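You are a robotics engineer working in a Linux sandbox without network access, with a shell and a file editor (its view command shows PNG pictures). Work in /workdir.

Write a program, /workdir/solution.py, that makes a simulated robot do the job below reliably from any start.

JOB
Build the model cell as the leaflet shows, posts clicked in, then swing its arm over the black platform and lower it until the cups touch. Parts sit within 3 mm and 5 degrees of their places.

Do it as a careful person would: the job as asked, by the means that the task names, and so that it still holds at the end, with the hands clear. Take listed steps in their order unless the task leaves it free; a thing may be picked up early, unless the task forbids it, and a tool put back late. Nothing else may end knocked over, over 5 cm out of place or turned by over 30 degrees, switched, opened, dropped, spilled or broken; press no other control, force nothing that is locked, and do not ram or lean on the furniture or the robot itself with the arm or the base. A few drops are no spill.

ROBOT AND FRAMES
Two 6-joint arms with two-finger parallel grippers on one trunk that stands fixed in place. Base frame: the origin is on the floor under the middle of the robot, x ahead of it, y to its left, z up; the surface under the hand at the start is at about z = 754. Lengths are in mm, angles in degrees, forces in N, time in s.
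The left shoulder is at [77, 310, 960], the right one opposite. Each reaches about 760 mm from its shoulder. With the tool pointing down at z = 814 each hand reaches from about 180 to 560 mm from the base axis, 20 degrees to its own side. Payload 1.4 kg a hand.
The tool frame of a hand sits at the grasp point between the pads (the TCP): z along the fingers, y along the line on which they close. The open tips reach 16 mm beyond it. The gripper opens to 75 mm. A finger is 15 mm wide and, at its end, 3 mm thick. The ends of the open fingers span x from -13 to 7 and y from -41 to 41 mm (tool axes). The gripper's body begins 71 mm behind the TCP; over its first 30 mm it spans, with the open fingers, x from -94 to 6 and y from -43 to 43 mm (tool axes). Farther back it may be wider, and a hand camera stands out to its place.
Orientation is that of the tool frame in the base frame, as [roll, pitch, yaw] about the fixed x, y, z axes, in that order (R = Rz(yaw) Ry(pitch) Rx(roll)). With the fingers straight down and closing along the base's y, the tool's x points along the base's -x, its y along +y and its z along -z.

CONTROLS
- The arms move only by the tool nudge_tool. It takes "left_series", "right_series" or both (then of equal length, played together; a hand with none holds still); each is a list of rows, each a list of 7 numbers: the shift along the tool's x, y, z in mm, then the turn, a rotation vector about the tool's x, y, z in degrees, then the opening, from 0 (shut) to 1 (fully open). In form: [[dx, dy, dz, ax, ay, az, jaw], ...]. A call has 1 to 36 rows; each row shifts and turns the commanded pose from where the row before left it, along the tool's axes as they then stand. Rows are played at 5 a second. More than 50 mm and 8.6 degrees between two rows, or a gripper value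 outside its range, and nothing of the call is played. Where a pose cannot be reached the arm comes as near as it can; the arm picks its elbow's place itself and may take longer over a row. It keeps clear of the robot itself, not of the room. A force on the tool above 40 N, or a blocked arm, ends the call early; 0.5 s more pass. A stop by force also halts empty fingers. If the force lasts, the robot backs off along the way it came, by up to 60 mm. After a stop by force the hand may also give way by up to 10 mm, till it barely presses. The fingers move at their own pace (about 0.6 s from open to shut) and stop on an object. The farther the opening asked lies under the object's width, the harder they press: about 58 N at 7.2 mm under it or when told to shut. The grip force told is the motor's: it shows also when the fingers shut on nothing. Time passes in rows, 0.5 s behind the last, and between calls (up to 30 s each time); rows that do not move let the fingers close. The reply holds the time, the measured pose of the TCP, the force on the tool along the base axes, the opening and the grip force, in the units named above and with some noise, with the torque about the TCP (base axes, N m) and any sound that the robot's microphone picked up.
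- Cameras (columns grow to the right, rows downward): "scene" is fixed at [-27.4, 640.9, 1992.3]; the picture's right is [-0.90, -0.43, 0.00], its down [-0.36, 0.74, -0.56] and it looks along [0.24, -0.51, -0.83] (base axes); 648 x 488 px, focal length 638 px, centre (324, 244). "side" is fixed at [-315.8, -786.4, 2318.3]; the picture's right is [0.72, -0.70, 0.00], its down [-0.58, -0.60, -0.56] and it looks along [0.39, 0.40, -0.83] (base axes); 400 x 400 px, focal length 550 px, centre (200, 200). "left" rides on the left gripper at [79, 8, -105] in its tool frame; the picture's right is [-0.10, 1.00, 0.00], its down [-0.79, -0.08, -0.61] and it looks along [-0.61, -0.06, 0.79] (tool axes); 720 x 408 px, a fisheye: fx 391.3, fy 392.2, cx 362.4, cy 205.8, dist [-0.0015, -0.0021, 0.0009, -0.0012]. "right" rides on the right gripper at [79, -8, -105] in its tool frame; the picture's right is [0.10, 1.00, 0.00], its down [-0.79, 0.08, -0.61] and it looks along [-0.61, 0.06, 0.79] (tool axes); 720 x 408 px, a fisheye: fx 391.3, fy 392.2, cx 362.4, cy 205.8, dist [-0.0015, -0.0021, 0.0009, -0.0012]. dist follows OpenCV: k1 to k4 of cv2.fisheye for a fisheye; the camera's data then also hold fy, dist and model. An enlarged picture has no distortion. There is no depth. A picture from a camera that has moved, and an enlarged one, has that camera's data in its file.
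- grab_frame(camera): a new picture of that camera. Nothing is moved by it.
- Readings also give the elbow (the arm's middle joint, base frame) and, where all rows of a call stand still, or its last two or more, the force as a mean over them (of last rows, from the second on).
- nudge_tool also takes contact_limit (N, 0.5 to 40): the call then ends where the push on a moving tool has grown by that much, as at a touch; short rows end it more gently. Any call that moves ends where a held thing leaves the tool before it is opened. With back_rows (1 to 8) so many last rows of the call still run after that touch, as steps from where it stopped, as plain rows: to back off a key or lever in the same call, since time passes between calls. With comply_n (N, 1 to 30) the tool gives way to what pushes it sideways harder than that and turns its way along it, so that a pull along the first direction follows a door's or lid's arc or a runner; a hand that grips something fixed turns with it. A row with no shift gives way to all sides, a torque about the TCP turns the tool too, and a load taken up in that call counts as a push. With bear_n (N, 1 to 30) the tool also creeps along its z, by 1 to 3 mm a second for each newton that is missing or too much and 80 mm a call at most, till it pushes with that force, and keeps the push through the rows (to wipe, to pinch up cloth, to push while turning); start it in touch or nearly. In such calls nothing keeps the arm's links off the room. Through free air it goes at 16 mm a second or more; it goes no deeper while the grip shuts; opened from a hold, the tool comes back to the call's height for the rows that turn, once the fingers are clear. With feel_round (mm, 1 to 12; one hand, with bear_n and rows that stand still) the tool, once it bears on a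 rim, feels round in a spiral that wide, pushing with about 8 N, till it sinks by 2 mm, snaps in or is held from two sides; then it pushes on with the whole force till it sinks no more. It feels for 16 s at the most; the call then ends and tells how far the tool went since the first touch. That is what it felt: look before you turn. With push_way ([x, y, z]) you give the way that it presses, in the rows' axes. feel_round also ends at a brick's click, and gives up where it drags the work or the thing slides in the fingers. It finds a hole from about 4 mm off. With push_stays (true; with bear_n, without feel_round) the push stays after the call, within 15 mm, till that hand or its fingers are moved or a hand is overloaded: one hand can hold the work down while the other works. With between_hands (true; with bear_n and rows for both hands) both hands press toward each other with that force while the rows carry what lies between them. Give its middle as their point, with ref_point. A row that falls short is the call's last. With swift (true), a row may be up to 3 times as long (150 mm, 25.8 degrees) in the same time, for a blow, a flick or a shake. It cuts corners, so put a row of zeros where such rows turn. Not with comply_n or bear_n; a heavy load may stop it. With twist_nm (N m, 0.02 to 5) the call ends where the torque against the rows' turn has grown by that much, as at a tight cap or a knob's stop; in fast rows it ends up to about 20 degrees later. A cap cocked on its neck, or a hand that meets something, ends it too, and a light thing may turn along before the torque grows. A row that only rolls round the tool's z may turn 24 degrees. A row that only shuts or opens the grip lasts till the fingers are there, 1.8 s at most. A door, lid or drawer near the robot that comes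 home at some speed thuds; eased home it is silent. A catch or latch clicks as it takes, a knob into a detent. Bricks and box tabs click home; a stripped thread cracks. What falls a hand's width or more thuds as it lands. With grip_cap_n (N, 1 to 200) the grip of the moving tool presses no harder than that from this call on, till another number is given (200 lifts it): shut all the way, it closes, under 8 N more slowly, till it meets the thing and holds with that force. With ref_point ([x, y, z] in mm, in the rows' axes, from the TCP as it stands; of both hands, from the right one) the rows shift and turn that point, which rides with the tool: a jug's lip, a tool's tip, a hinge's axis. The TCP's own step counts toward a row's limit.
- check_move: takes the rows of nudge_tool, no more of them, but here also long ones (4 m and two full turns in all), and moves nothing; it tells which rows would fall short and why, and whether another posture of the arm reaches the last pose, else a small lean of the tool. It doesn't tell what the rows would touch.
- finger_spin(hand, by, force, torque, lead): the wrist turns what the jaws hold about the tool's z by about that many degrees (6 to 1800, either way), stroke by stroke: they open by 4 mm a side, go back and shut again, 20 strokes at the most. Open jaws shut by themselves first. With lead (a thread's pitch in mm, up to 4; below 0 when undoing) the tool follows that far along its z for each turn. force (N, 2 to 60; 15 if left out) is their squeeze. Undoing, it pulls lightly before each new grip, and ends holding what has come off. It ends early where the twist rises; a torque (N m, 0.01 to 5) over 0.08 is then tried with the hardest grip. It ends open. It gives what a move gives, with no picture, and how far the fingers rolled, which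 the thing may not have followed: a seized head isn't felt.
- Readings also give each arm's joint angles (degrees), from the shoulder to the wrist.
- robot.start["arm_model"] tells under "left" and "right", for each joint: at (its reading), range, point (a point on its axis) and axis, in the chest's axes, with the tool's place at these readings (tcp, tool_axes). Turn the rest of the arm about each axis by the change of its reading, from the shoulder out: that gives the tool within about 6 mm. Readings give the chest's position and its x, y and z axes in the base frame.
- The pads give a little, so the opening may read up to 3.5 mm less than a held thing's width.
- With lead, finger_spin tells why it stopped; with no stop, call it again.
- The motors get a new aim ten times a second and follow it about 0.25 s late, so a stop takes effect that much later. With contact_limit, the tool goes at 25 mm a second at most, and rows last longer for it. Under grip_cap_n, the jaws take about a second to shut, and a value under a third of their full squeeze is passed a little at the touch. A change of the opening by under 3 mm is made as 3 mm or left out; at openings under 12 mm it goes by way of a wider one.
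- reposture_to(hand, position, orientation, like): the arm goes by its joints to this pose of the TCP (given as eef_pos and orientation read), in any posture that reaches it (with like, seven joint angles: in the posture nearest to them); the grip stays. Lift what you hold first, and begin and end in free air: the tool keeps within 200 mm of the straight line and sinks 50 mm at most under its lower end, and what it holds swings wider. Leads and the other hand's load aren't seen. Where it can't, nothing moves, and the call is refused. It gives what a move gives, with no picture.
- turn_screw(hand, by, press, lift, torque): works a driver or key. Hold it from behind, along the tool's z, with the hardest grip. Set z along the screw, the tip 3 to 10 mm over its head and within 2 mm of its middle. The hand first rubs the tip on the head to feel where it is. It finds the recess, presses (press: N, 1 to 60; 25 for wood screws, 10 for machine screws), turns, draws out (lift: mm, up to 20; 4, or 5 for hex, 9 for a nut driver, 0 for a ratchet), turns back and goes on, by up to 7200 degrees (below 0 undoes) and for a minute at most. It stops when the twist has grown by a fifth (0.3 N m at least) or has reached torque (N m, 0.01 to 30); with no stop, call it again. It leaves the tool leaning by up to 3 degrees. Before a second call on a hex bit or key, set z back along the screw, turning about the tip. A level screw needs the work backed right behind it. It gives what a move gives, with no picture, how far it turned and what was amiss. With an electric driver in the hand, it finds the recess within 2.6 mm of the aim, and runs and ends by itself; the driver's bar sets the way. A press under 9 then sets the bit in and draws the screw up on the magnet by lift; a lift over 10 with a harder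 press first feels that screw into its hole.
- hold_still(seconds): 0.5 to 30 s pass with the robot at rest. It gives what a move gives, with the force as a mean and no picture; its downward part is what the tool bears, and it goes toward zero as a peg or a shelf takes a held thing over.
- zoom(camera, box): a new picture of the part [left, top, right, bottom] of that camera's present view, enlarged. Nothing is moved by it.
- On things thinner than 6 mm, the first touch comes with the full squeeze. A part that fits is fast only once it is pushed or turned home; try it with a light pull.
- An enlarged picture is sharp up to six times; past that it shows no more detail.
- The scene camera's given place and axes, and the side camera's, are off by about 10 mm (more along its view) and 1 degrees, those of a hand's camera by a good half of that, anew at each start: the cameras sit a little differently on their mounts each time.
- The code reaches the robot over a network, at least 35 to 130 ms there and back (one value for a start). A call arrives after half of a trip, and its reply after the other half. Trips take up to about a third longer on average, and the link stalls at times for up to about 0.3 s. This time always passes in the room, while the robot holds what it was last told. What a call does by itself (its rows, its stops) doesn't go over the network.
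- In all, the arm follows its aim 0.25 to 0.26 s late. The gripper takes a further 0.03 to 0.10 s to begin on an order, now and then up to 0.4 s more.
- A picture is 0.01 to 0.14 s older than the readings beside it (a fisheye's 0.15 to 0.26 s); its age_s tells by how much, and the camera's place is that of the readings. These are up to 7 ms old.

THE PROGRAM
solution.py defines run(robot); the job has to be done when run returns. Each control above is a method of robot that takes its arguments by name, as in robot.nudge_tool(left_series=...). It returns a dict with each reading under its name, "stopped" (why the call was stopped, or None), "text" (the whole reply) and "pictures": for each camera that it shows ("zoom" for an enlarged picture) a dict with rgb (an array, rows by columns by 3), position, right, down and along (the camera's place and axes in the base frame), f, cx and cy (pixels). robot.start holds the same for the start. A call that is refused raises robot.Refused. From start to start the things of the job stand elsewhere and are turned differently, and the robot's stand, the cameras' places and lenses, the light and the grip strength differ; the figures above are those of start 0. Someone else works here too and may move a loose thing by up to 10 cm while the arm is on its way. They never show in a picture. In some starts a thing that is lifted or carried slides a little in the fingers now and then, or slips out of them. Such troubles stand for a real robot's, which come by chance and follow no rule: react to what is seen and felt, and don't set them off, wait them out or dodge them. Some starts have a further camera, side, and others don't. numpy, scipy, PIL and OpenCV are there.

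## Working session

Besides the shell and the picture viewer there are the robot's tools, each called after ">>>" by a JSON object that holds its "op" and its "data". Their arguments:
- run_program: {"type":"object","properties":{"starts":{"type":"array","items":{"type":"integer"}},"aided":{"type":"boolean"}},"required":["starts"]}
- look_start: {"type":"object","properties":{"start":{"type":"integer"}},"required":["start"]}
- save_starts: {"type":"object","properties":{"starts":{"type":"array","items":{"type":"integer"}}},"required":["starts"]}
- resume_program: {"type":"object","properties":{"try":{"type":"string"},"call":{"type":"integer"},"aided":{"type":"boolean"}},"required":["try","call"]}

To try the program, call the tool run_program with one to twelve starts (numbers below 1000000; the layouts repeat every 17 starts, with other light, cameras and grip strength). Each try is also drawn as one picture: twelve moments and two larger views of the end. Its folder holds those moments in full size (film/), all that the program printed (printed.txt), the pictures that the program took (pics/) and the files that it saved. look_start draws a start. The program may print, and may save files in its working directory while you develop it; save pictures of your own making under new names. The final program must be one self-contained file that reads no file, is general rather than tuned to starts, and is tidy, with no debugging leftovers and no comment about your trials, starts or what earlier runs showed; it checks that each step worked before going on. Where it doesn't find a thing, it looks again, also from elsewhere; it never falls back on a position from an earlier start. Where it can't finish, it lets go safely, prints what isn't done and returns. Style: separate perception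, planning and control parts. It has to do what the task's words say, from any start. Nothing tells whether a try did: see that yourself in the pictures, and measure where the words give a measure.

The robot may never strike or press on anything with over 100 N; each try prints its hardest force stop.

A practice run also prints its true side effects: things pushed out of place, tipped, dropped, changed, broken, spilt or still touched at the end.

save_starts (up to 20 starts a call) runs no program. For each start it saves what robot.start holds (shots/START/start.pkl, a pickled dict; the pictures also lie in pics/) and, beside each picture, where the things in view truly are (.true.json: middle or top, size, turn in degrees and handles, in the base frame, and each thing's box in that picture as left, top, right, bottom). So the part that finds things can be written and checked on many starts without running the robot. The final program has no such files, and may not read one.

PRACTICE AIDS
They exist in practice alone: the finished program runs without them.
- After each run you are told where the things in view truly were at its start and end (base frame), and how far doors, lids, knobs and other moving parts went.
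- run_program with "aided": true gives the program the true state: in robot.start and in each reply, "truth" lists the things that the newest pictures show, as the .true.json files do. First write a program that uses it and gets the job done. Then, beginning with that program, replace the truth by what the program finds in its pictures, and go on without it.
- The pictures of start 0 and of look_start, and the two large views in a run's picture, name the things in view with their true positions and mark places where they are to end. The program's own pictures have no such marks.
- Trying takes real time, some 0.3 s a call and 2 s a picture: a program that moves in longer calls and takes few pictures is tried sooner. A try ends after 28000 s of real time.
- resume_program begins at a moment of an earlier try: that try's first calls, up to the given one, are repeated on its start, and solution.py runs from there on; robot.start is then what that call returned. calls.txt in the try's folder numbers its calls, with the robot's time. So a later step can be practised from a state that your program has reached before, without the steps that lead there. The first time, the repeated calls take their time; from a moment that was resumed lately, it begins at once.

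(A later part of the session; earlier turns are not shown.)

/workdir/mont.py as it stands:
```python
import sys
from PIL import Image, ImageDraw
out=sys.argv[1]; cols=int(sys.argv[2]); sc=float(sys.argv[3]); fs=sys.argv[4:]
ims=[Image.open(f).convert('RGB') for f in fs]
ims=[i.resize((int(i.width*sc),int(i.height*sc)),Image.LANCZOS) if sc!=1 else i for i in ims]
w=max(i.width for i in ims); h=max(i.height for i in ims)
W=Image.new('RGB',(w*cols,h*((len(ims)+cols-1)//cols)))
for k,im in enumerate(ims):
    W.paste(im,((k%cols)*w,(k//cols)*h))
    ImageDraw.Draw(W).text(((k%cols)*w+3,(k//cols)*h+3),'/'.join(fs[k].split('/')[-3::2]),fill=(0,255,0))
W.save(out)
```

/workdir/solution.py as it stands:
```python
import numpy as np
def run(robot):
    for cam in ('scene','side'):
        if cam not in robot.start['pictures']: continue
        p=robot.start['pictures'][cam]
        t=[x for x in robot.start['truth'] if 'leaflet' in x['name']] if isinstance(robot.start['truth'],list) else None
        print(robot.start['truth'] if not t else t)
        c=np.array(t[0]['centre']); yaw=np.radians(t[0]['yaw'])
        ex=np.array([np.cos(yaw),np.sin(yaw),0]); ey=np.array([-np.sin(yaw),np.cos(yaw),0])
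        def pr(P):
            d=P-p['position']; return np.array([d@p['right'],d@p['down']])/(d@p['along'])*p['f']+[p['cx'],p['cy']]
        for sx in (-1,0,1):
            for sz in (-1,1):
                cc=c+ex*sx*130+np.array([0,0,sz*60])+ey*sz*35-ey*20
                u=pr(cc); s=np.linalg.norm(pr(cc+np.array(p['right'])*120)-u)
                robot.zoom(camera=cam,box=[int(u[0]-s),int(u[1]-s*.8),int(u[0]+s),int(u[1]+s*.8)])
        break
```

View /workdir/v/a.png

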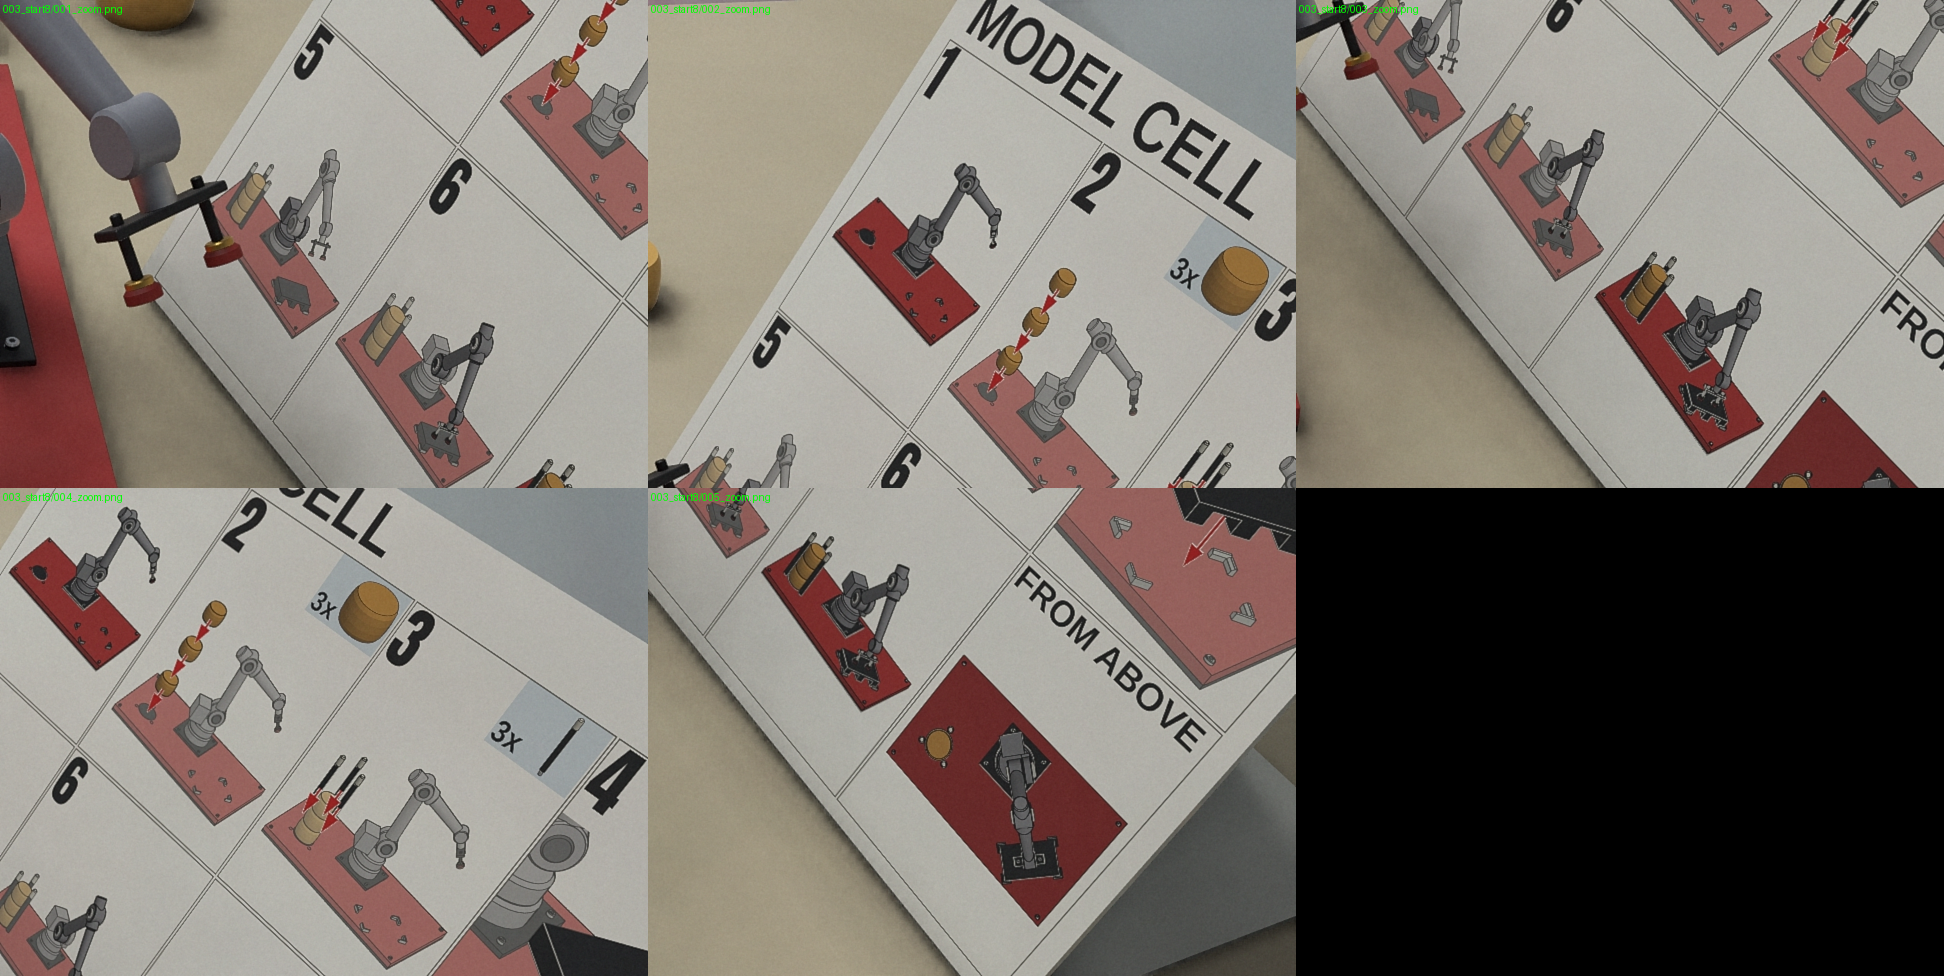

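```bash
cd /workdir; cat > dev.py <<'E'
import numpy as np, json, pickle
from scipy.spatial.transform import Rotation as Rot
def Rof(rpy): return Rot.from_euler('xyz',rpy,degrees=True).as_matrix()
def toolR(yaw=0,tilt=0):
    """fingers down; yaw = heading of the camera's look (deg), tilt = lean outwards"""
    return Rot.from_euler('z',yaw,degrees=True).as_matrix()@Rot.from_euler('y',-tilt,degrees=True).as_matrix()@np.diag([-1.,1,-1])
class Arm:
    def __init__(s,robot,side):
        s.r=robot; s.side=side; s.last=robot.start; s.jaw=1.0
        s.p=np.array(s.last[side+'_eef_pos'],float); s.R=Rof(s.last[side+'_orientation'])
    def meas(s): return np.array(s.last[s.side+'_eef_pos'],float),Rof(s.last[s.side+'_orientation'])
    def rows(s,p,R,step=30,ang=7):
        p=np.array(p,float); rv=Rot.from_matrix(s.R.T@R).as_rotvec()
        n=int(max(1,np.ceil(np.linalg.norm(p-s.p)/step),np.ceil(np.degrees(np.linalg.norm(rv))/ang)))
        out=[];Rc=s.R.copy();d=(p-s.p)/n
        for i in range(n):
            out.append([*map(float,Rc.T@d),*map(float,np.degrees(rv/n)),s.jaw]); Rc=Rc@Rot.from_rotvec(rv/n).as_matrix()
        s.p=p;s.R=R.copy(); return out
    def go(s,p,R=None,step=30,still=0,verbose=True,**kw):
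        if R is None: R=s.R
        rows=s.rows(p,R,step)+[[0,0,0,0,0,0,s.jaw]]*still
        for i in range(0,len(rows),36):
            s.last=s.r.nudge_tool(**{s.side+'_series':rows[i:i+36]},**kw)
        pm,Rm=s.meas()
        if verbose: print(s.side,'cmd',np.round(s.p,1),'err',np.round(pm-s.p,1),np.round(Rot.from_matrix(Rm@s.R.T).as_rotvec(degrees=True),1),'F',s.last[s.side+'_force'],'q',s.last[s.side+'_joint angles'],'w',s.last[s.side+'_grip_width'],s.last['stopped'],list(s.last['pictures']))
        return s.last
E
cat > body.py <<'E'
def run(robot):
    L=Arm(robot,'left');R=Arm(robot,'right')
    pv=np.array([t for t in robot.start['truth'] if 'turret' in t['name']][0]['pivot'])
    r=R.go([250,-330,1000],toolR(0,0))
    print(r['text']); print(r.keys())
    r=L.go([300,200,1000],toolR(-20,0))
    r=L.go([pv[0]-90,pv[1]+160,960],toolR(-40,0))
    robot.grab_frame(camera='left')
    r=L.go([pv[0]-70,pv[1]+140,860],toolR(-40,0))
    robot.grab_frame(camera='left')
    r=robot.zoom(camera='left',box=[240,0,480,136]); print(r['text'])
    r=L.go(L.p+[0,0,1])
    r=L.go(L.p+[0,0,1])
    r=L.go(L.p+[0,0,1])
    r=L.go(L.p+[2,0,0])
    r=L.go(L.p+[2,0,0])
    r=L.go(L.p+[2,0,0])
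    r=L.go(L.p+[-2,0,0])
    r=L.go(L.p+[-2,0,0])
    r=L.go(L.p+[-2,0,0])
    r=L.go(L.p+[-2,0,0])
    r=L.go(L.p+[0,0,0],still=3)
    r=R.go([pv[0]-110,pv[1]-130,860],toolR(0,0))
    robot.grab_frame(camera='right')
    print(robot.check_move(left_series=[[-300,0,0,0,0,0,1]])['text'])
E
cat dev.py body.py > solution.py
```

```text
(no output)
```

>>> {"op": "run_program", "data": {"starts": [1], "aided": true}}

```text
start 1: the program ran to its end; ended at 19 s after 21 calls; force stops 0; side effects: none; picture: runs/004_start1/film.png
truly, at the start (base frame, mm): model platform middle [378.0, -370.0, 749.0], turned -37.0 degrees; model cheese middle [349.0, 251.0, 755.0], turned -124.0 degrees; model cheese middle [564.0, 147.0, 755.0], turned 50.0 degrees; model cheese middle [575.0, 295.0, 755.0], turned -65.0 degrees; magazine post middle [490.0, 268.0, 808.0], turned -90.0 degrees; magazine post middle [490.0, 220.0, 808.0], turned -90.0 degrees; magazine post middle [490.0, 172.0, 808.0], turned -90.0 degrees; model arm middle [458.0, -96.0, 907.0], turned to 35.0 degrees (shut -6.0, open 40.0); model arm turret middle [446.0, -65.0, 803.0], turned to 70.0 degrees (shut -25.0, open 85.0); model cell leaflet middle [649.0, -191.0, 873.0], turned -84.0 degrees
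truly, at the end (base frame, mm): model platform middle [378.0, -370.0, 749.0], turned -37.0 degrees; model cheese middle [349.0, 251.0, 755.0], turned -124.0 degrees; model cheese middle [564.0, 147.0, 755.0], turned 50.0 degrees; model cheese middle [575.0, 295.0, 755.0], turned -65.0 degrees; magazine post middle [490.0, 268.0, 808.0], turned -90.0 degrees; magazine post middle [490.0, 220.0, 808.0], turned -90.0 degrees; magazine post middle [490.0, 172.0, 808.0], turned -90.0 degrees; model arm turret middle [446.0, -65.0, 803.0], turned to 70.0 degrees (shut -25.0, open 85.0); model arm middle [458.0, -96.0, 907.0], turned to 35.0 degrees (shut -6.0, open 40.0); model cell leaflet middle [649.0, -191.0, 873.0], turned -84.0 degrees
truly, parts that move: model arm turns from -6 (shut) to 40 (open) degrees: 35 at the start, 35 to 35 on the way, 35 at the end; model arm turret turns from -25 (shut) to 85 (open) degrees: 70 at the start, 70 to 70 on the way, 70 at the end
idth', 'right_grip_force', 'right_joint angles', 'right_elbow', "right joints allow a turn about the tool's z of", 'chest position', 'chest axes', 'truth', 'pictures'])
left cmd [ 300.  200. 1000.] err [-1.5  0.2  0.1] [-0.2  0.2  0.2] F [-1.7, 2.2, -1.6] q [22.1, 6.8, 0.0, 92.9, 80.5, 89.7, 2.3] w 74.9 None []
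left cmd [355.  85. 960.] err [-1.   1.2  1.3] [-0.   0.1  0.4] F [-4.6, 3.1, -1.6] q [36.4, 31.0, 0.0, 69.3, 79.8, 89.9, -3.3] w 74.9 None []
left cmd [375.  65. 860.] err [1.8 0.6 2.9] [-0.2 -0.1  0.2] F [-1.1, 0.3, -0.4] q [36.8, 40.6, 0.0, 76.3, 63.0, 89.9, -3.0] w 74.9 None []
2.62 times; it has an f, cx and cy of its own
left cmd [375.  65. 861.] err [1.6 0.5 2.1] [-0.1 -0.   0.2] F [1.1, 0.0, 0.2] q [36.8, 40.5, 0.0, 76.3, 63.0, 89.9, -3.0] w 74.9 None []
left cmd [375.  65. 862.] err [1.6 0.5 1.1] [-0.1 -0.   0.2] F [0.0, 0.7, 0.2] q [36.8, 40.6, 0.0, 76.3, 63.0, 89.9, -3.0] w 74.9 None []
left cmd [375.  65. 863.] err [1.3 0.6 0.5] [-0.1 -0.   0.2] F [2.4, -1.2, 0.2] q [36.8, 40.5, 0.0, 76.3, 63.1, 89.9, -3.0] w 74.9 None []
left cmd [377.  65. 863.] err [0.2 0.6 1. ] [-0.1 -0.   0.2] F [-2.5, 1.8, 0.0] q [36.7, 40.7, 0.0, 75.9, 63.3, 89.9, -3.1] w 74.9 None []
left cmd [379.  65. 863.] err [-0.1  0.4  0.8] [-0.1 -0.   0.3] F [-2.3, 2.2, -0.4] q [36.6, 41.0, 0.0, 75.3, 63.5, 89.9, -3.1] w 74.9 None []
left cmd [381.  65. 863.] err [-0.9  0.1  1.1] [-0.2 -0.1  0.3] F [-0.9, 1.3, -0.1] q [36.6, 41.3, 0.0, 74.9, 63.7, 89.9, -3.1] w 74.9 None []
left cmd [379.  65. 863.] err [ 0.3 -1.1  1.3] [-0.2 -0.1  0.2] F [2.7, -1.3, 1.1] q [36.7, 41.2, 0.0, 74.9, 63.7, 89.9, -3.1] w 74.9 None []
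left cmd [377.  65. 863.] err [1.1 0.1 0.2] [-0.   0.1  0.2] F [3.5, -2.8, 0.9] q [36.7, 41.1, 0.0, 75.4, 63.6, 89.9, -3.1] w 74.9 None []
left cmd [375.  65. 863.] err [ 0.6  0.9 -1.9] [0.1 0.4 0.2] F [1.6, -1.3, -0.2] q [36.8, 41.0, 0.0, 76.1, 63.3, 89.9, -3.0] w 74.9 None []
left cmd [373.  65. 863.] err [ 0.3  1.1 -1.5] [0.1 0.4 0.2] F [2.0, -0.3, 0.2] q [37.0, 40.5, 0.0, 76.8, 63.1, 89.9, -2.8] w 74.9 None []
left cmd [373.  65. 863.] err [ 0.2  1.1 -1.5] [0.2 0.5 0.2] F [0.9, -0.1, 0.2] q [37.0, 40.5, 0.0, 76.8, 63.1, 89.9, -2.8] w 74.9 None []
right cmd [ 335. -205.  860.] err [-0.5 -0.9  1.3] [ 0.2 -0.  -0. ] F [-0.7, -1.0, -0.3] q [16.4, 18.6, 0.0, 110.6, 50.7, 89.9, 16.4] w 74.9 None []
left hand would fall short: row 1 (row 1: joint 4 at its end (1 is at the shoulder); short by 221.0 mm and 0.0 degrees; no clear posture reaches the last pose from here)
```

```bash
cd /workdir; head -30 runs/004_start1/printed.txt | cut -c1-900; ls runs/004_start1/pics;  python3 mont.py v/a.png 2 1.3 runs/004_start1/pics/00[1-9]*.png runs/004_start1/pics/0[1-9]*.png
```

```text
right cmd [ 250. -330. 1000.] err [-0.1 -1.6  1.5] [-0.3  0.1 -0.1] F [-0.6, 1.5, 1.3] q [-7.5, -7.6, 0.0, 106.8, 80.9, 90.3, -7.4] w 74.9 None []
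time_s: 2.2
left_eef_pos: [252.1, 474.6, 967.4]
left_orientation: [179.2, 0.0, -179.9]
left_force: [-0.2, -0.4, 0.2]
left_moment: [0.02, 0.0, 0.03]
left_grip_width: 74.9
left_grip_force: 0.1
left_joint angles: [-36.1, 4.3, 0.0, 102.9, 72.3, 90.6, -36.0]
left_elbow: [92.0, 322.9, 1223.1]
right_eef_pos: [249.9, -331.6, 1001.5]
right_orientation: [-179.7, -0.1, 179.9]
right_force: [-0.6, 1.5, 1.3]
right_moment: [-0.03, 0.01, -0.03]
right_grip_width: 74.9
right_grip_force: 0.1
right_joint angles: [-7.5, -7.6, 0.0, 106.8, 80.9, 90.3, -7.4]
right_elbow: [45.1, -298.1, 1222.1]
right joints allow a turn about the tool's z of: [130.0, -120.0]
chest position: [0.1, -0.0, 960.1]
chest axes: [[1.0, 0.0, 0.0], [0.0, 1.0, 0.0], [0.0, 0.0, 1.0]]
dict_keys(['stopped', 'text', 'time_s', 'left_eef_pos', 'left_orientation', 'left_force', 'left_moment', 'left_grip_width', 'left_grip_force', 'left_joint angles', 'left_elbow', 'right_eef_pos', 'right_orientation', 'right_force', 'right_moment', 'right_grip_width', 'right_grip_force', 'right_joint angles', 'right_elbow', "right joints allow a turn about the tool's z of", 'chest position', 'chest axes', 'truth', 'pictures'])
left cmd [ 300.  200. 1000.] err [-1.5  0.2  0.1] [-0.2  0.2  0.2] F [-1.7, 2.2, -1.6] q [22.1, 6.8, 0.0, 92.9, 80.5, 89.7, 2.3] w 74.9 None []
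left cmd [355.  85. 960.] err [-1.   1.2  1.3] [-0.   0.1  0.4] F [-4.6, 3.1, -1.6] q [36.4, 31.0, 0.0, 69.3, 79.8, 89.9, -3.3] w 74.9 None []
left cmd [375.  65. 860.] err [1.8 0.6 2.9] [-0.2 -0.1  0.2] F [-1.1, 0.3, -0.4] q [36.8, 40.6, 0.0, 76.3, 63.0, 89.9, -3.0] w 74.9 None []
2.62 times; it has an f, cx and cy of its own
left cmd [375.  65. 861.] err [1.6 0.5 2.1] [-0.1 -0.   0.2] F [1.1, 0.0, 0.2] q [36.8, 40.5, 0.0, 76.3, 63.0, 89.9, -3.0] w 74.9 None []
left cmd [375.  65. 862.] err [1.6 0.5 1.1] [-0.1 -0.   0.2] F [0.0, 0.7, 0.2] q [36.8, 40.6, 0.0, 76.3, 63.0, 89.9, -3.0] w 74.9 None []
left cmd [375.  65. 863.] err [1.3 0.6 0.5] [-0.1 -0.   0.2] F [2.4, -1.2, 0.2] q [36.8, 40.5, 0.0, 76.3, 63.1, 89.9, -3.0] w 74.9 None []
left cmd [377.  65. 863.] err [0.2 0.6 1. ] [-0.1 -0.   0.2] F [-2.5, 1.8, 0.0] q [36.7, 40.7, 0.0, 75.9, 63.3, 89.9, -3.1] w 74.9 None []
000_left.json
000_left.png
000_right.json
000_right.png
000_scene.json
000_scene.png
000_side.json
000_side.png
005_left.json
005_left.png
007_left.json
007_left.png
008_zoom.json
008_zoom.png
023_right.json
023_right.png
```

View /workdir/v/a.png

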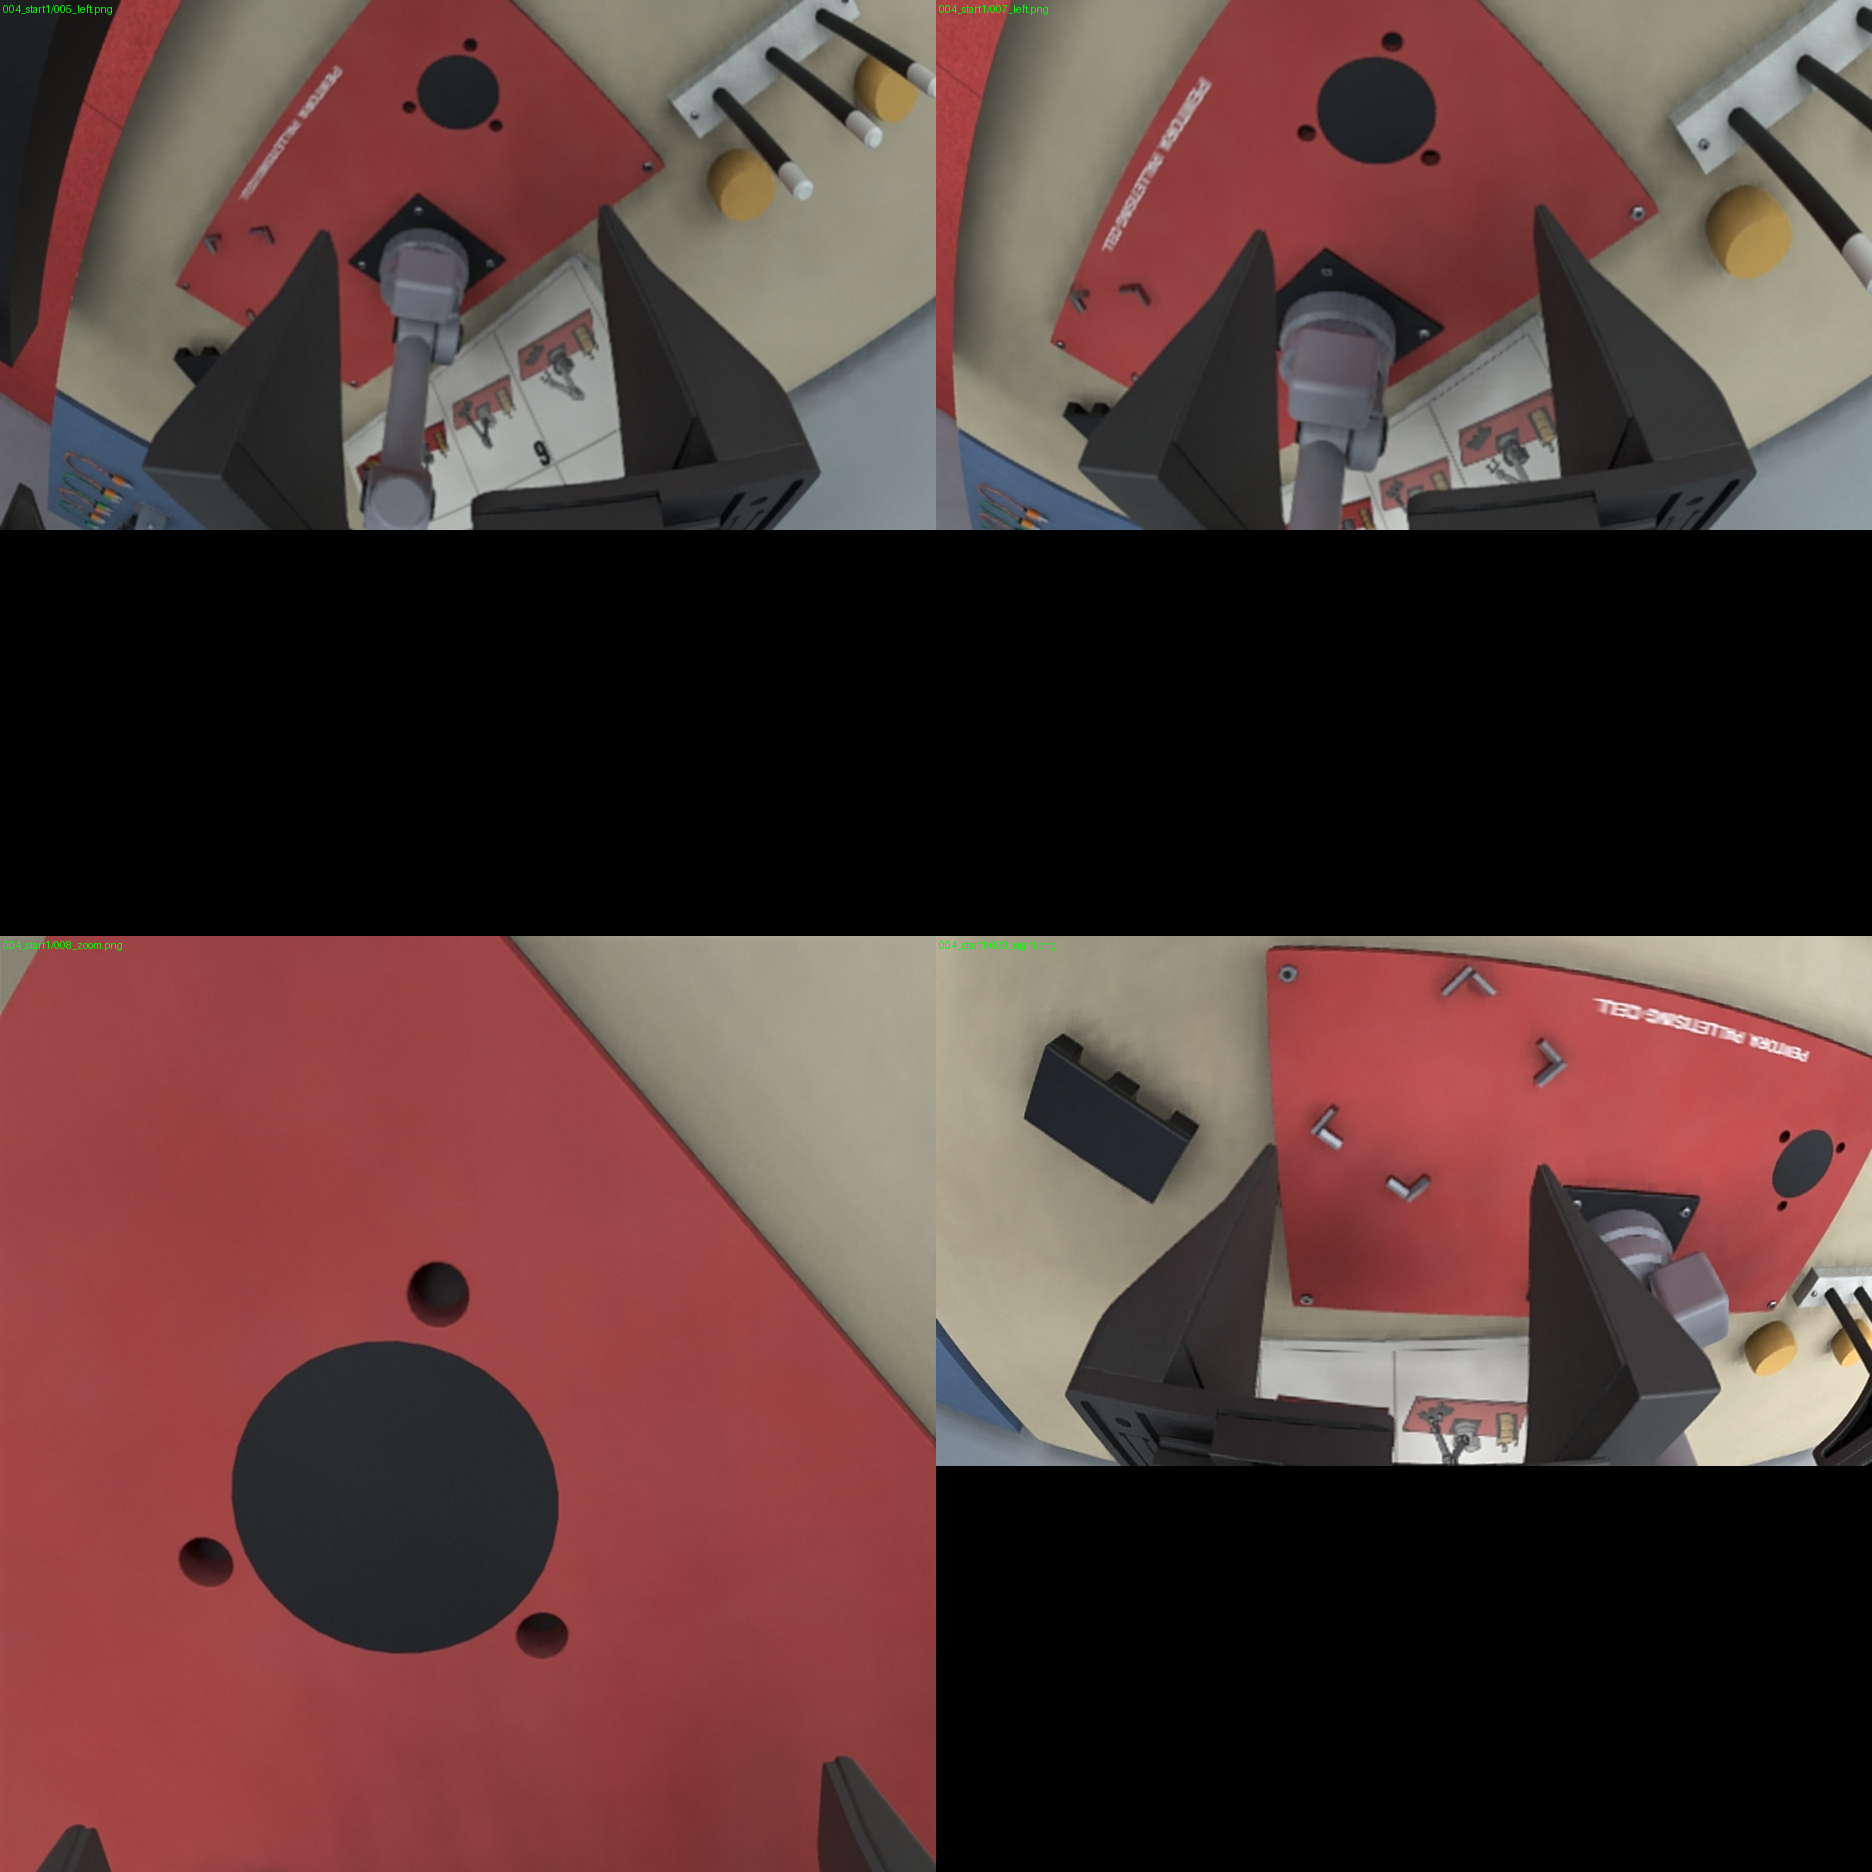

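```bash
cd /workdir; cat runs/004_start1/pics/008_zoom.json; echo; cat runs/004_start1/pics/007_left.json; echo; cat > geo.py <<'E'
import numpy as np, json, cv2
from PIL import Image
def load(name):
    name=name.replace('.png','')
    d={k:(np.array(v,float) if isinstance(v,list) else v) for k,v in json.load(open(name+'.json')).items()}
    d['rgb']=np.array(Image.open(name+'.png').convert('RGB')); return d
def camR(c):
    R=np.stack([c['right'],c['down'],c['along']],1); u,_,v=np.linalg.svd(R); return u@v
def project(c,P,R=None,t=None):
    R=camR(c) if R is None else R; t=c['position'] if t is None else t
    d=(np.asarray(P,float)-t)@R
    if c.get('model')=='fisheye':
        r=np.hypot(d[...,0],d[...,1])+1e-12; th=np.arctan2(r,d[...,2]); k=c['dist']; t2=th*th
        s=th*(1+t2*(k[0]+t2*(k[1]+t2*(k[2]+t2*k[3]))))/r
    else: s=1/np.maximum(d[...,2],1e-6)
    return np.stack([c['f']*d[...,0]*s+c['cx'],c.get('fy',c['f'])*d[...,1]*s+c['cy']],-1)
def rectify(c,x0,x1,y0,y1,z,res,R=None,t=None):
    X,Y=np.meshgrid(np.arange(x1,x0,-res),np.arange(y1,y0,-res),indexing='ij')
    uv=project(c,np.stack([X,Y,np.full_like(X,z)],-1),R,t).astype(np.float32)
    return cv2.remap(c['rgb'],uv[...,0]-.5,uv[...,1]-.5,cv2.INTER_CUBIC)
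E
python3 -c "
from geo import *
ims=[]
for f in ['000_scene','000_side','000_right','005_left','007_left','023_right']:
    c=load('runs/004_start1/pics/'+f)
    im=rectify(c,250,600,-320,350,754,1.0).copy()
    for x in range(250,600,50): cv2.line(im,(0,600-x),(1000,600-x),(0,255,0),1)
    for y in range(-300,350,50): cv2.line(im,(350-y,0),(350-y,1000),(0,255,0),1)
    ims.append(im)
Image.fromarray(np.vstack([np.hstack(ims[i:i+2]) for i in (0,2,4)])).save('v/a.png')
"
```

```text
{"position": [320.4, 122.7, 967.0], "right": [0.712, 0.7022, -0.0026], "down": [0.5549, -0.5603, 0.615], "along": [0.4303, -0.4393, -0.7886], "f": 1025.2, "cx": 367.7, "cy": 760.9, "age_s": 0.184}
{"position": [320.4, 122.7, 966.9], "right": [0.712, 0.7022, -0.0026], "down": [0.5549, -0.5603, 0.615], "along": [0.4303, -0.4393, -0.7886], "f": 391.3, "cx": 362.4, "cy": 205.8, "fy": 392.2, "dist": [-0.0015, -0.0021, 0.0009, -0.0012], "model": "fisheye", "age_s": 0.17}
```

View /workdir/v/a.png

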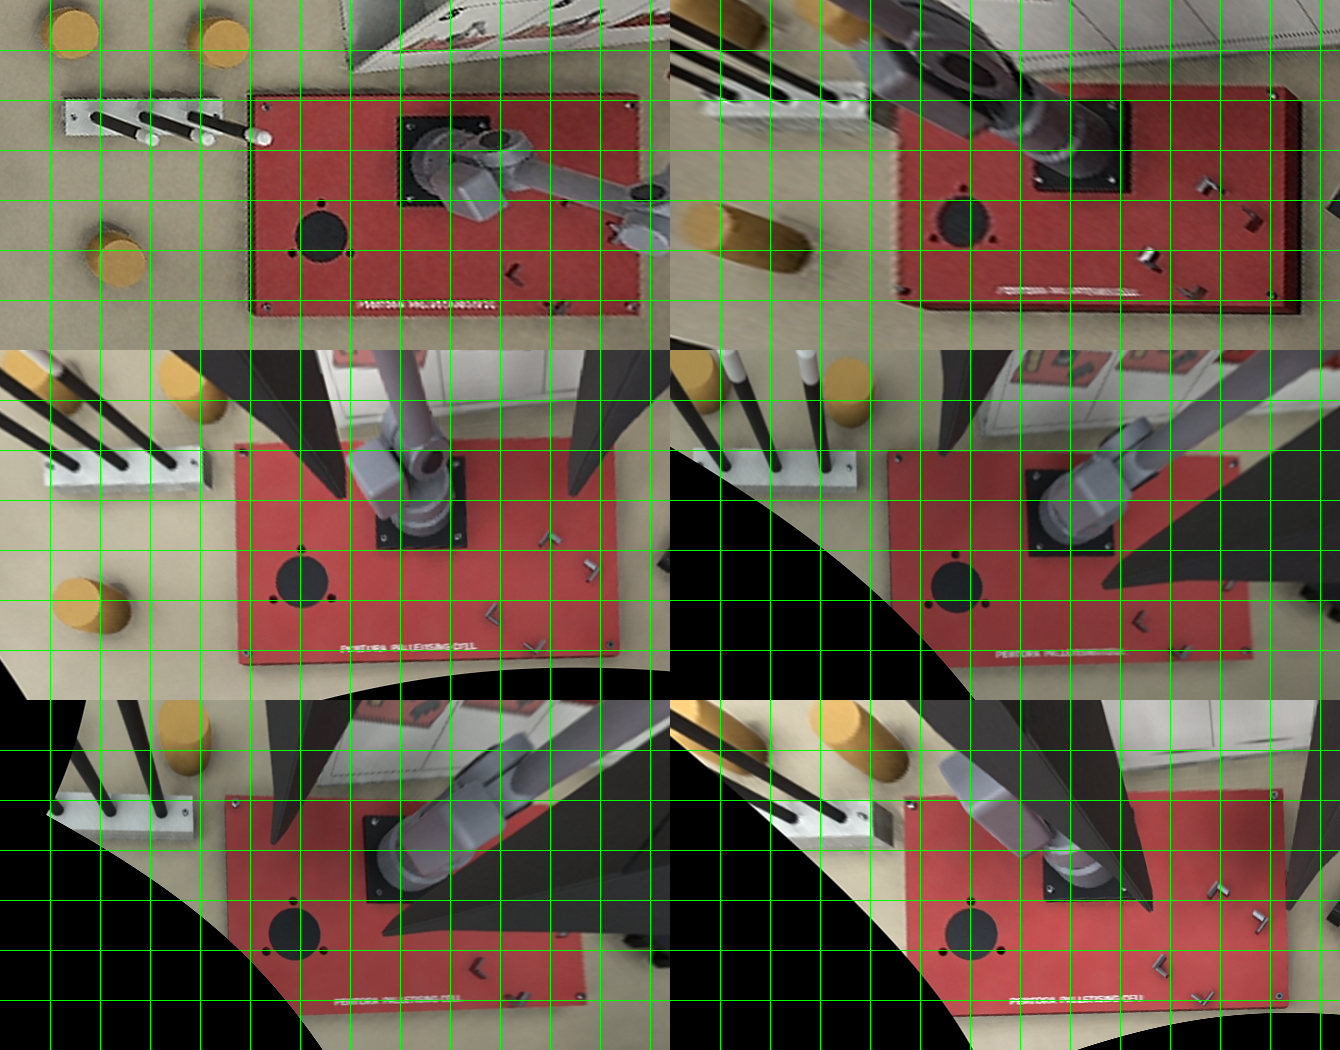

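```bash
cd /workdir; cat >> dev.py <<'E'
def proj(p,P):
    d=np.asarray(P,float)-p['position']; return np.array([d@p['right'],d@p['down']])/(d@p['along'])*p['f']+[p['cx'],p['cy']]
def zoomat(robot,cam,P,half):
    p=robot.start['pictures'][cam]; u=proj(p,P); s=np.linalg.norm(proj(p,np.array(P)+p['right']*half)-u)
    H,W=p['rgb'].shape[:2]
    a=s*H/W
    u=np.clip(u,[s,a],[W-s,H-a])
    return robot.zoom(camera=cam,box=[int(u[0]-s),int(u[1]-a),int(u[0]+s),int(u[1]+a)])
E
cat > body.py <<'E'
def run(robot):
    L=Arm(robot,'left');R=Arm(robot,'right')
    T=robot.start['truth']
    pv=np.array([t for t in T if 'turret' in t['name']][0]['pivot'])
    R.go([280,-350,1000],toolR(0,0))
    for cam in ('scene','side'):
        for d in ([-75,120,0],[20,150,0],[45,295,50],[-90,-115,0],[10,-150,0],[0,0,50],[30,-50,150],[90,-140,120]):
            zoomat(robot,cam,pv+d,130)
        for t in T:
            if 'plat' in t['name']: zoomat(robot,cam,t['centre'],100)
        zoomat(robot,cam,[t for t in T if 'chee' in t['name']][0]['centre'],100)
    if robot.start['pictures']['scene']['position'][1]<0:
        for yaw in (0,90,45):
            R.go([400,-300,900],toolR(yaw,0))
            print(R.meas())
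            zoomat(robot,'scene',[400,-300,990],230)
E
cat dev.py body.py > solution.py
```

```text
(no output)
```

>>> {"op": "run_program", "data": {"starts": [7,8], "aided": true}}

```text
start 7: the program ran to its end; ended at 5 s after 21 calls; force stops 0; side effects: none; picture: runs/005_start7/film.png
truly, at the start (base frame, mm): model platform middle [582.0, -358.0, 749.0], turned 32.0 degrees; model cheese middle [391.0, 260.0, 755.0], turned -148.0 degrees; model cheese middle [295.0, 79.0, 755.0], turned -2.0 degrees; model cheese middle [323.0, 382.0, 755.0], turned 11.0 degrees; magazine post middle [540.0, 268.0, 808.0], turned -90.0 degrees; magazine post middle [540.0, 220.0, 808.0], turned -90.0 degrees; magazine post middle [540.0, 172.0, 808.0], turned -90.0 degrees; model arm middle [508.0, -96.0, 907.0], turned to 35.0 degrees (shut -6.0, open 40.0); model arm turret middle [496.0, -65.0, 803.0], turned to 70.0 degrees (shut -25.0, open 85.0)
truly, at the end (base frame, mm): model platform middle [582.0, -358.0, 749.0], turned 32.0 degrees; model cheese middle [391.0, 260.0, 755.0], turned -148.0 degrees; model cheese middle [295.0, 79.0, 755.0], turned -2.0 degrees; model cheese middle [323.0, 382.0, 755.0], turned 11.0 degrees; magazine post middle [540.0, 268.0, 808.0], turned -90.0 degrees; magazine post middle [540.0, 220.0, 808.0], turned -90.0 degrees; magazine post middle [540.0, 172.0, 808.0], turned -90.0 degrees; model arm middle [508.0, -96.0, 907.0], turned to 35.0 degrees (shut -6.0, open 40.0); model arm turret middle [496.0, -65.0, 803.0], turned to 70.0 degrees (shut -25.0, open 85.0)
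truly, parts that move: model arm turns from -6 (shut) to 40 (open) degrees: 35 at the start, 35 to 35 on the way, 35 at the end; model arm turret turns from -25 (shut) to 85 (open) degrees: 70 at the start, 70 to 70 on the way, 70 at the end
right cmd [ 280. -350. 1000.] err [-2.5 -2.4  0.9] [-0.3  0.2 -0.1] F [2.1, 0.1, 0.5] q [-11.1, -0.9, 0.0, 100.8, 80.3, 90.3, -11.1] w 75.0 None []

start 8: the program ran to its end; ended at 11 s after 27 calls; force stops 0; side effects: none; picture: runs/005_start8/film.png
truly, at the start (base frame, mm): model platform middle [462.0, -356.0, 749.0], turned 40.0 degrees; model cheese middle [335.0, 272.0, 755.0], turned -42.0 degrees; model cheese middle [459.0, 315.0, 755.0], turned -61.0 degrees; model cheese middle [640.0, 230.0, 755.0], turned 53.0 degrees; magazine post middle [540.0, 318.0, 808.0], turned -90.0 degrees; magazine post middle [540.0, 270.0, 808.0], turned -90.0 degrees; magazine post middle [540.0, 222.0, 808.0], turned -90.0 degrees; model arm middle [508.0, -46.0, 907.0], turned to 35.0 degrees (shut -6.0, open 40.0); model arm turret middle [496.0, -15.0, 803.0], turned to 70.0 degrees (shut -25.0, open 85.0); model cell leaflet middle [745.0, -177.0, 873.0], turned -74.0 degrees
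truly, at the end (base frame, mm): model platform middle [462.0, -356.0, 749.0], turned 40.0 degrees; model cheese middle [335.0, 272.0, 755.0], turned -42.0 degrees; model cheese middle [459.0, 315.0, 755.0], turned -61.0 degrees; model cheese middle [640.0, 230.0, 755.0], turned 53.0 degrees; magazine post middle [540.0, 318.0, 808.0], turned -90.0 degrees; magazine post middle [540.0, 270.0, 808.0], turned -90.0 degrees; magazine post middle [540.0, 222.0, 808.0], turned -90.0 degrees; model arm middle [508.0, -46.0, 907.0], turned to 35.0 degrees (shut -6.0, open 40.0); model arm turret middle [496.0, -15.0, 803.0], turned to 70.0 degrees (shut -25.0, open 85.0); model cell leaflet middle [745.0, -177.0, 873.0], turned -74.0 degrees
truly, parts that move: model arm turns from -6 (shut) to 40 (open) degrees: 35 at the start, 35 to 35 on the way, 35 at the end; model arm turret turns from -25 (shut) to 85 (open) degrees: 70 at the start, 70 to 70 on the way, 70 at the end
right cmd [ 280. -350. 1000.] err [-0.5 -1.1 -2.5] [-0.5  0.2 -0.2] F [1.1, -0.2, 1.2] q [-10.7, -0.6, 0.0, 101.3, 79.5, 90.6, -10.5] w 75.0 None []
right cmd [ 400. -300.  900.] err [-1.2 -2.3  1.3] [-0.3  0.1  0.1] F [-3.1, -0.4, -0.9] q [-0.2, 26.3, 0.0, 90.1, 63.7, 90.3, -0.3] w 75.0 None []
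(array([ 398.8, -302.3,  901.3]), array([[-0.99999695, -0.00175444, -0.00173616],
       [-0.00174533,  0.99998475, -0.005239  ],
       [ 0.00174533, -0.00523596, -0.99998477]]))
right cmd [ 400. -300.  900.] err [-0.8 -0.2 -1.3] [ 0.1  0.3 -0.3] F [-2.0, -1.8, -1.6] q [7.3, 18.0, 0.0, 102.3, 60.0, 89.8, -82.4] w 75.0 None []
(array([ 399.2, -300.2,  898.7]), array([[-0.00523596, -0.99997263, -0.00522675],
       [-0.99998477,  0.00522675,  0.0017727 ],
       [-0.00174533,  0.00523596, -0.99998477]]))
right cmd [ 400. -300.  900.] err [-0.8  0.2  0.2] [ 0.1 -0.1  0.2] F [1.6, 0.0, 0.0] q [4.8, 23.7, 0.0, 94.0, 62.1, 89.9, -40.4] w 75.0 None []
(array([ 399.2, -299.8,  900.2]), array([[-7.04629917e-01, -7.09570737e-01,  2.45963240e-03],
       [-7.09566414e-01,  7.04634210e-01,  2.47686410e-03],
       [-3.49065142e-03, -1.22514845e-16, -9.99993908e-01]]))
```

```bash
cd /workdir; ls runs/005_start8/pics/*zoom.png | xargs -n1 basename | tr '\n' ' '; P=runs/005_start8/pics; F=($(ls $P/*zoom.png)); python3 mont.py v/a.png 3 1 ${F[20]} ${F[21]} ${F[22]} ${F[3]} ${F[7]} ${F[8]};  P=runs/005_start7/pics; F=($(ls $P/*zoom.png)); python3 mont.py v/b.png 3 1 ${F[0]} ${F[2]} ${F[5]} ${F[6]} ${F[7]} ${F[9]}
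```

```text
002_zoom.png 003_zoom.png 004_zoom.png 005_zoom.png 006_zoom.png 007_zoom.png 008_zoom.png 009_zoom.png 010_zoom.png 011_zoom.png 012_zoom.png 013_zoom.png 014_zoom.png 015_zoom.png 016_zoom.png 017_zoom.png 018_zoom.png 019_zoom.png 020_zoom.png 021_zoom.png 024_zoom.png 026_zoom.png 029_zoom.png 
```

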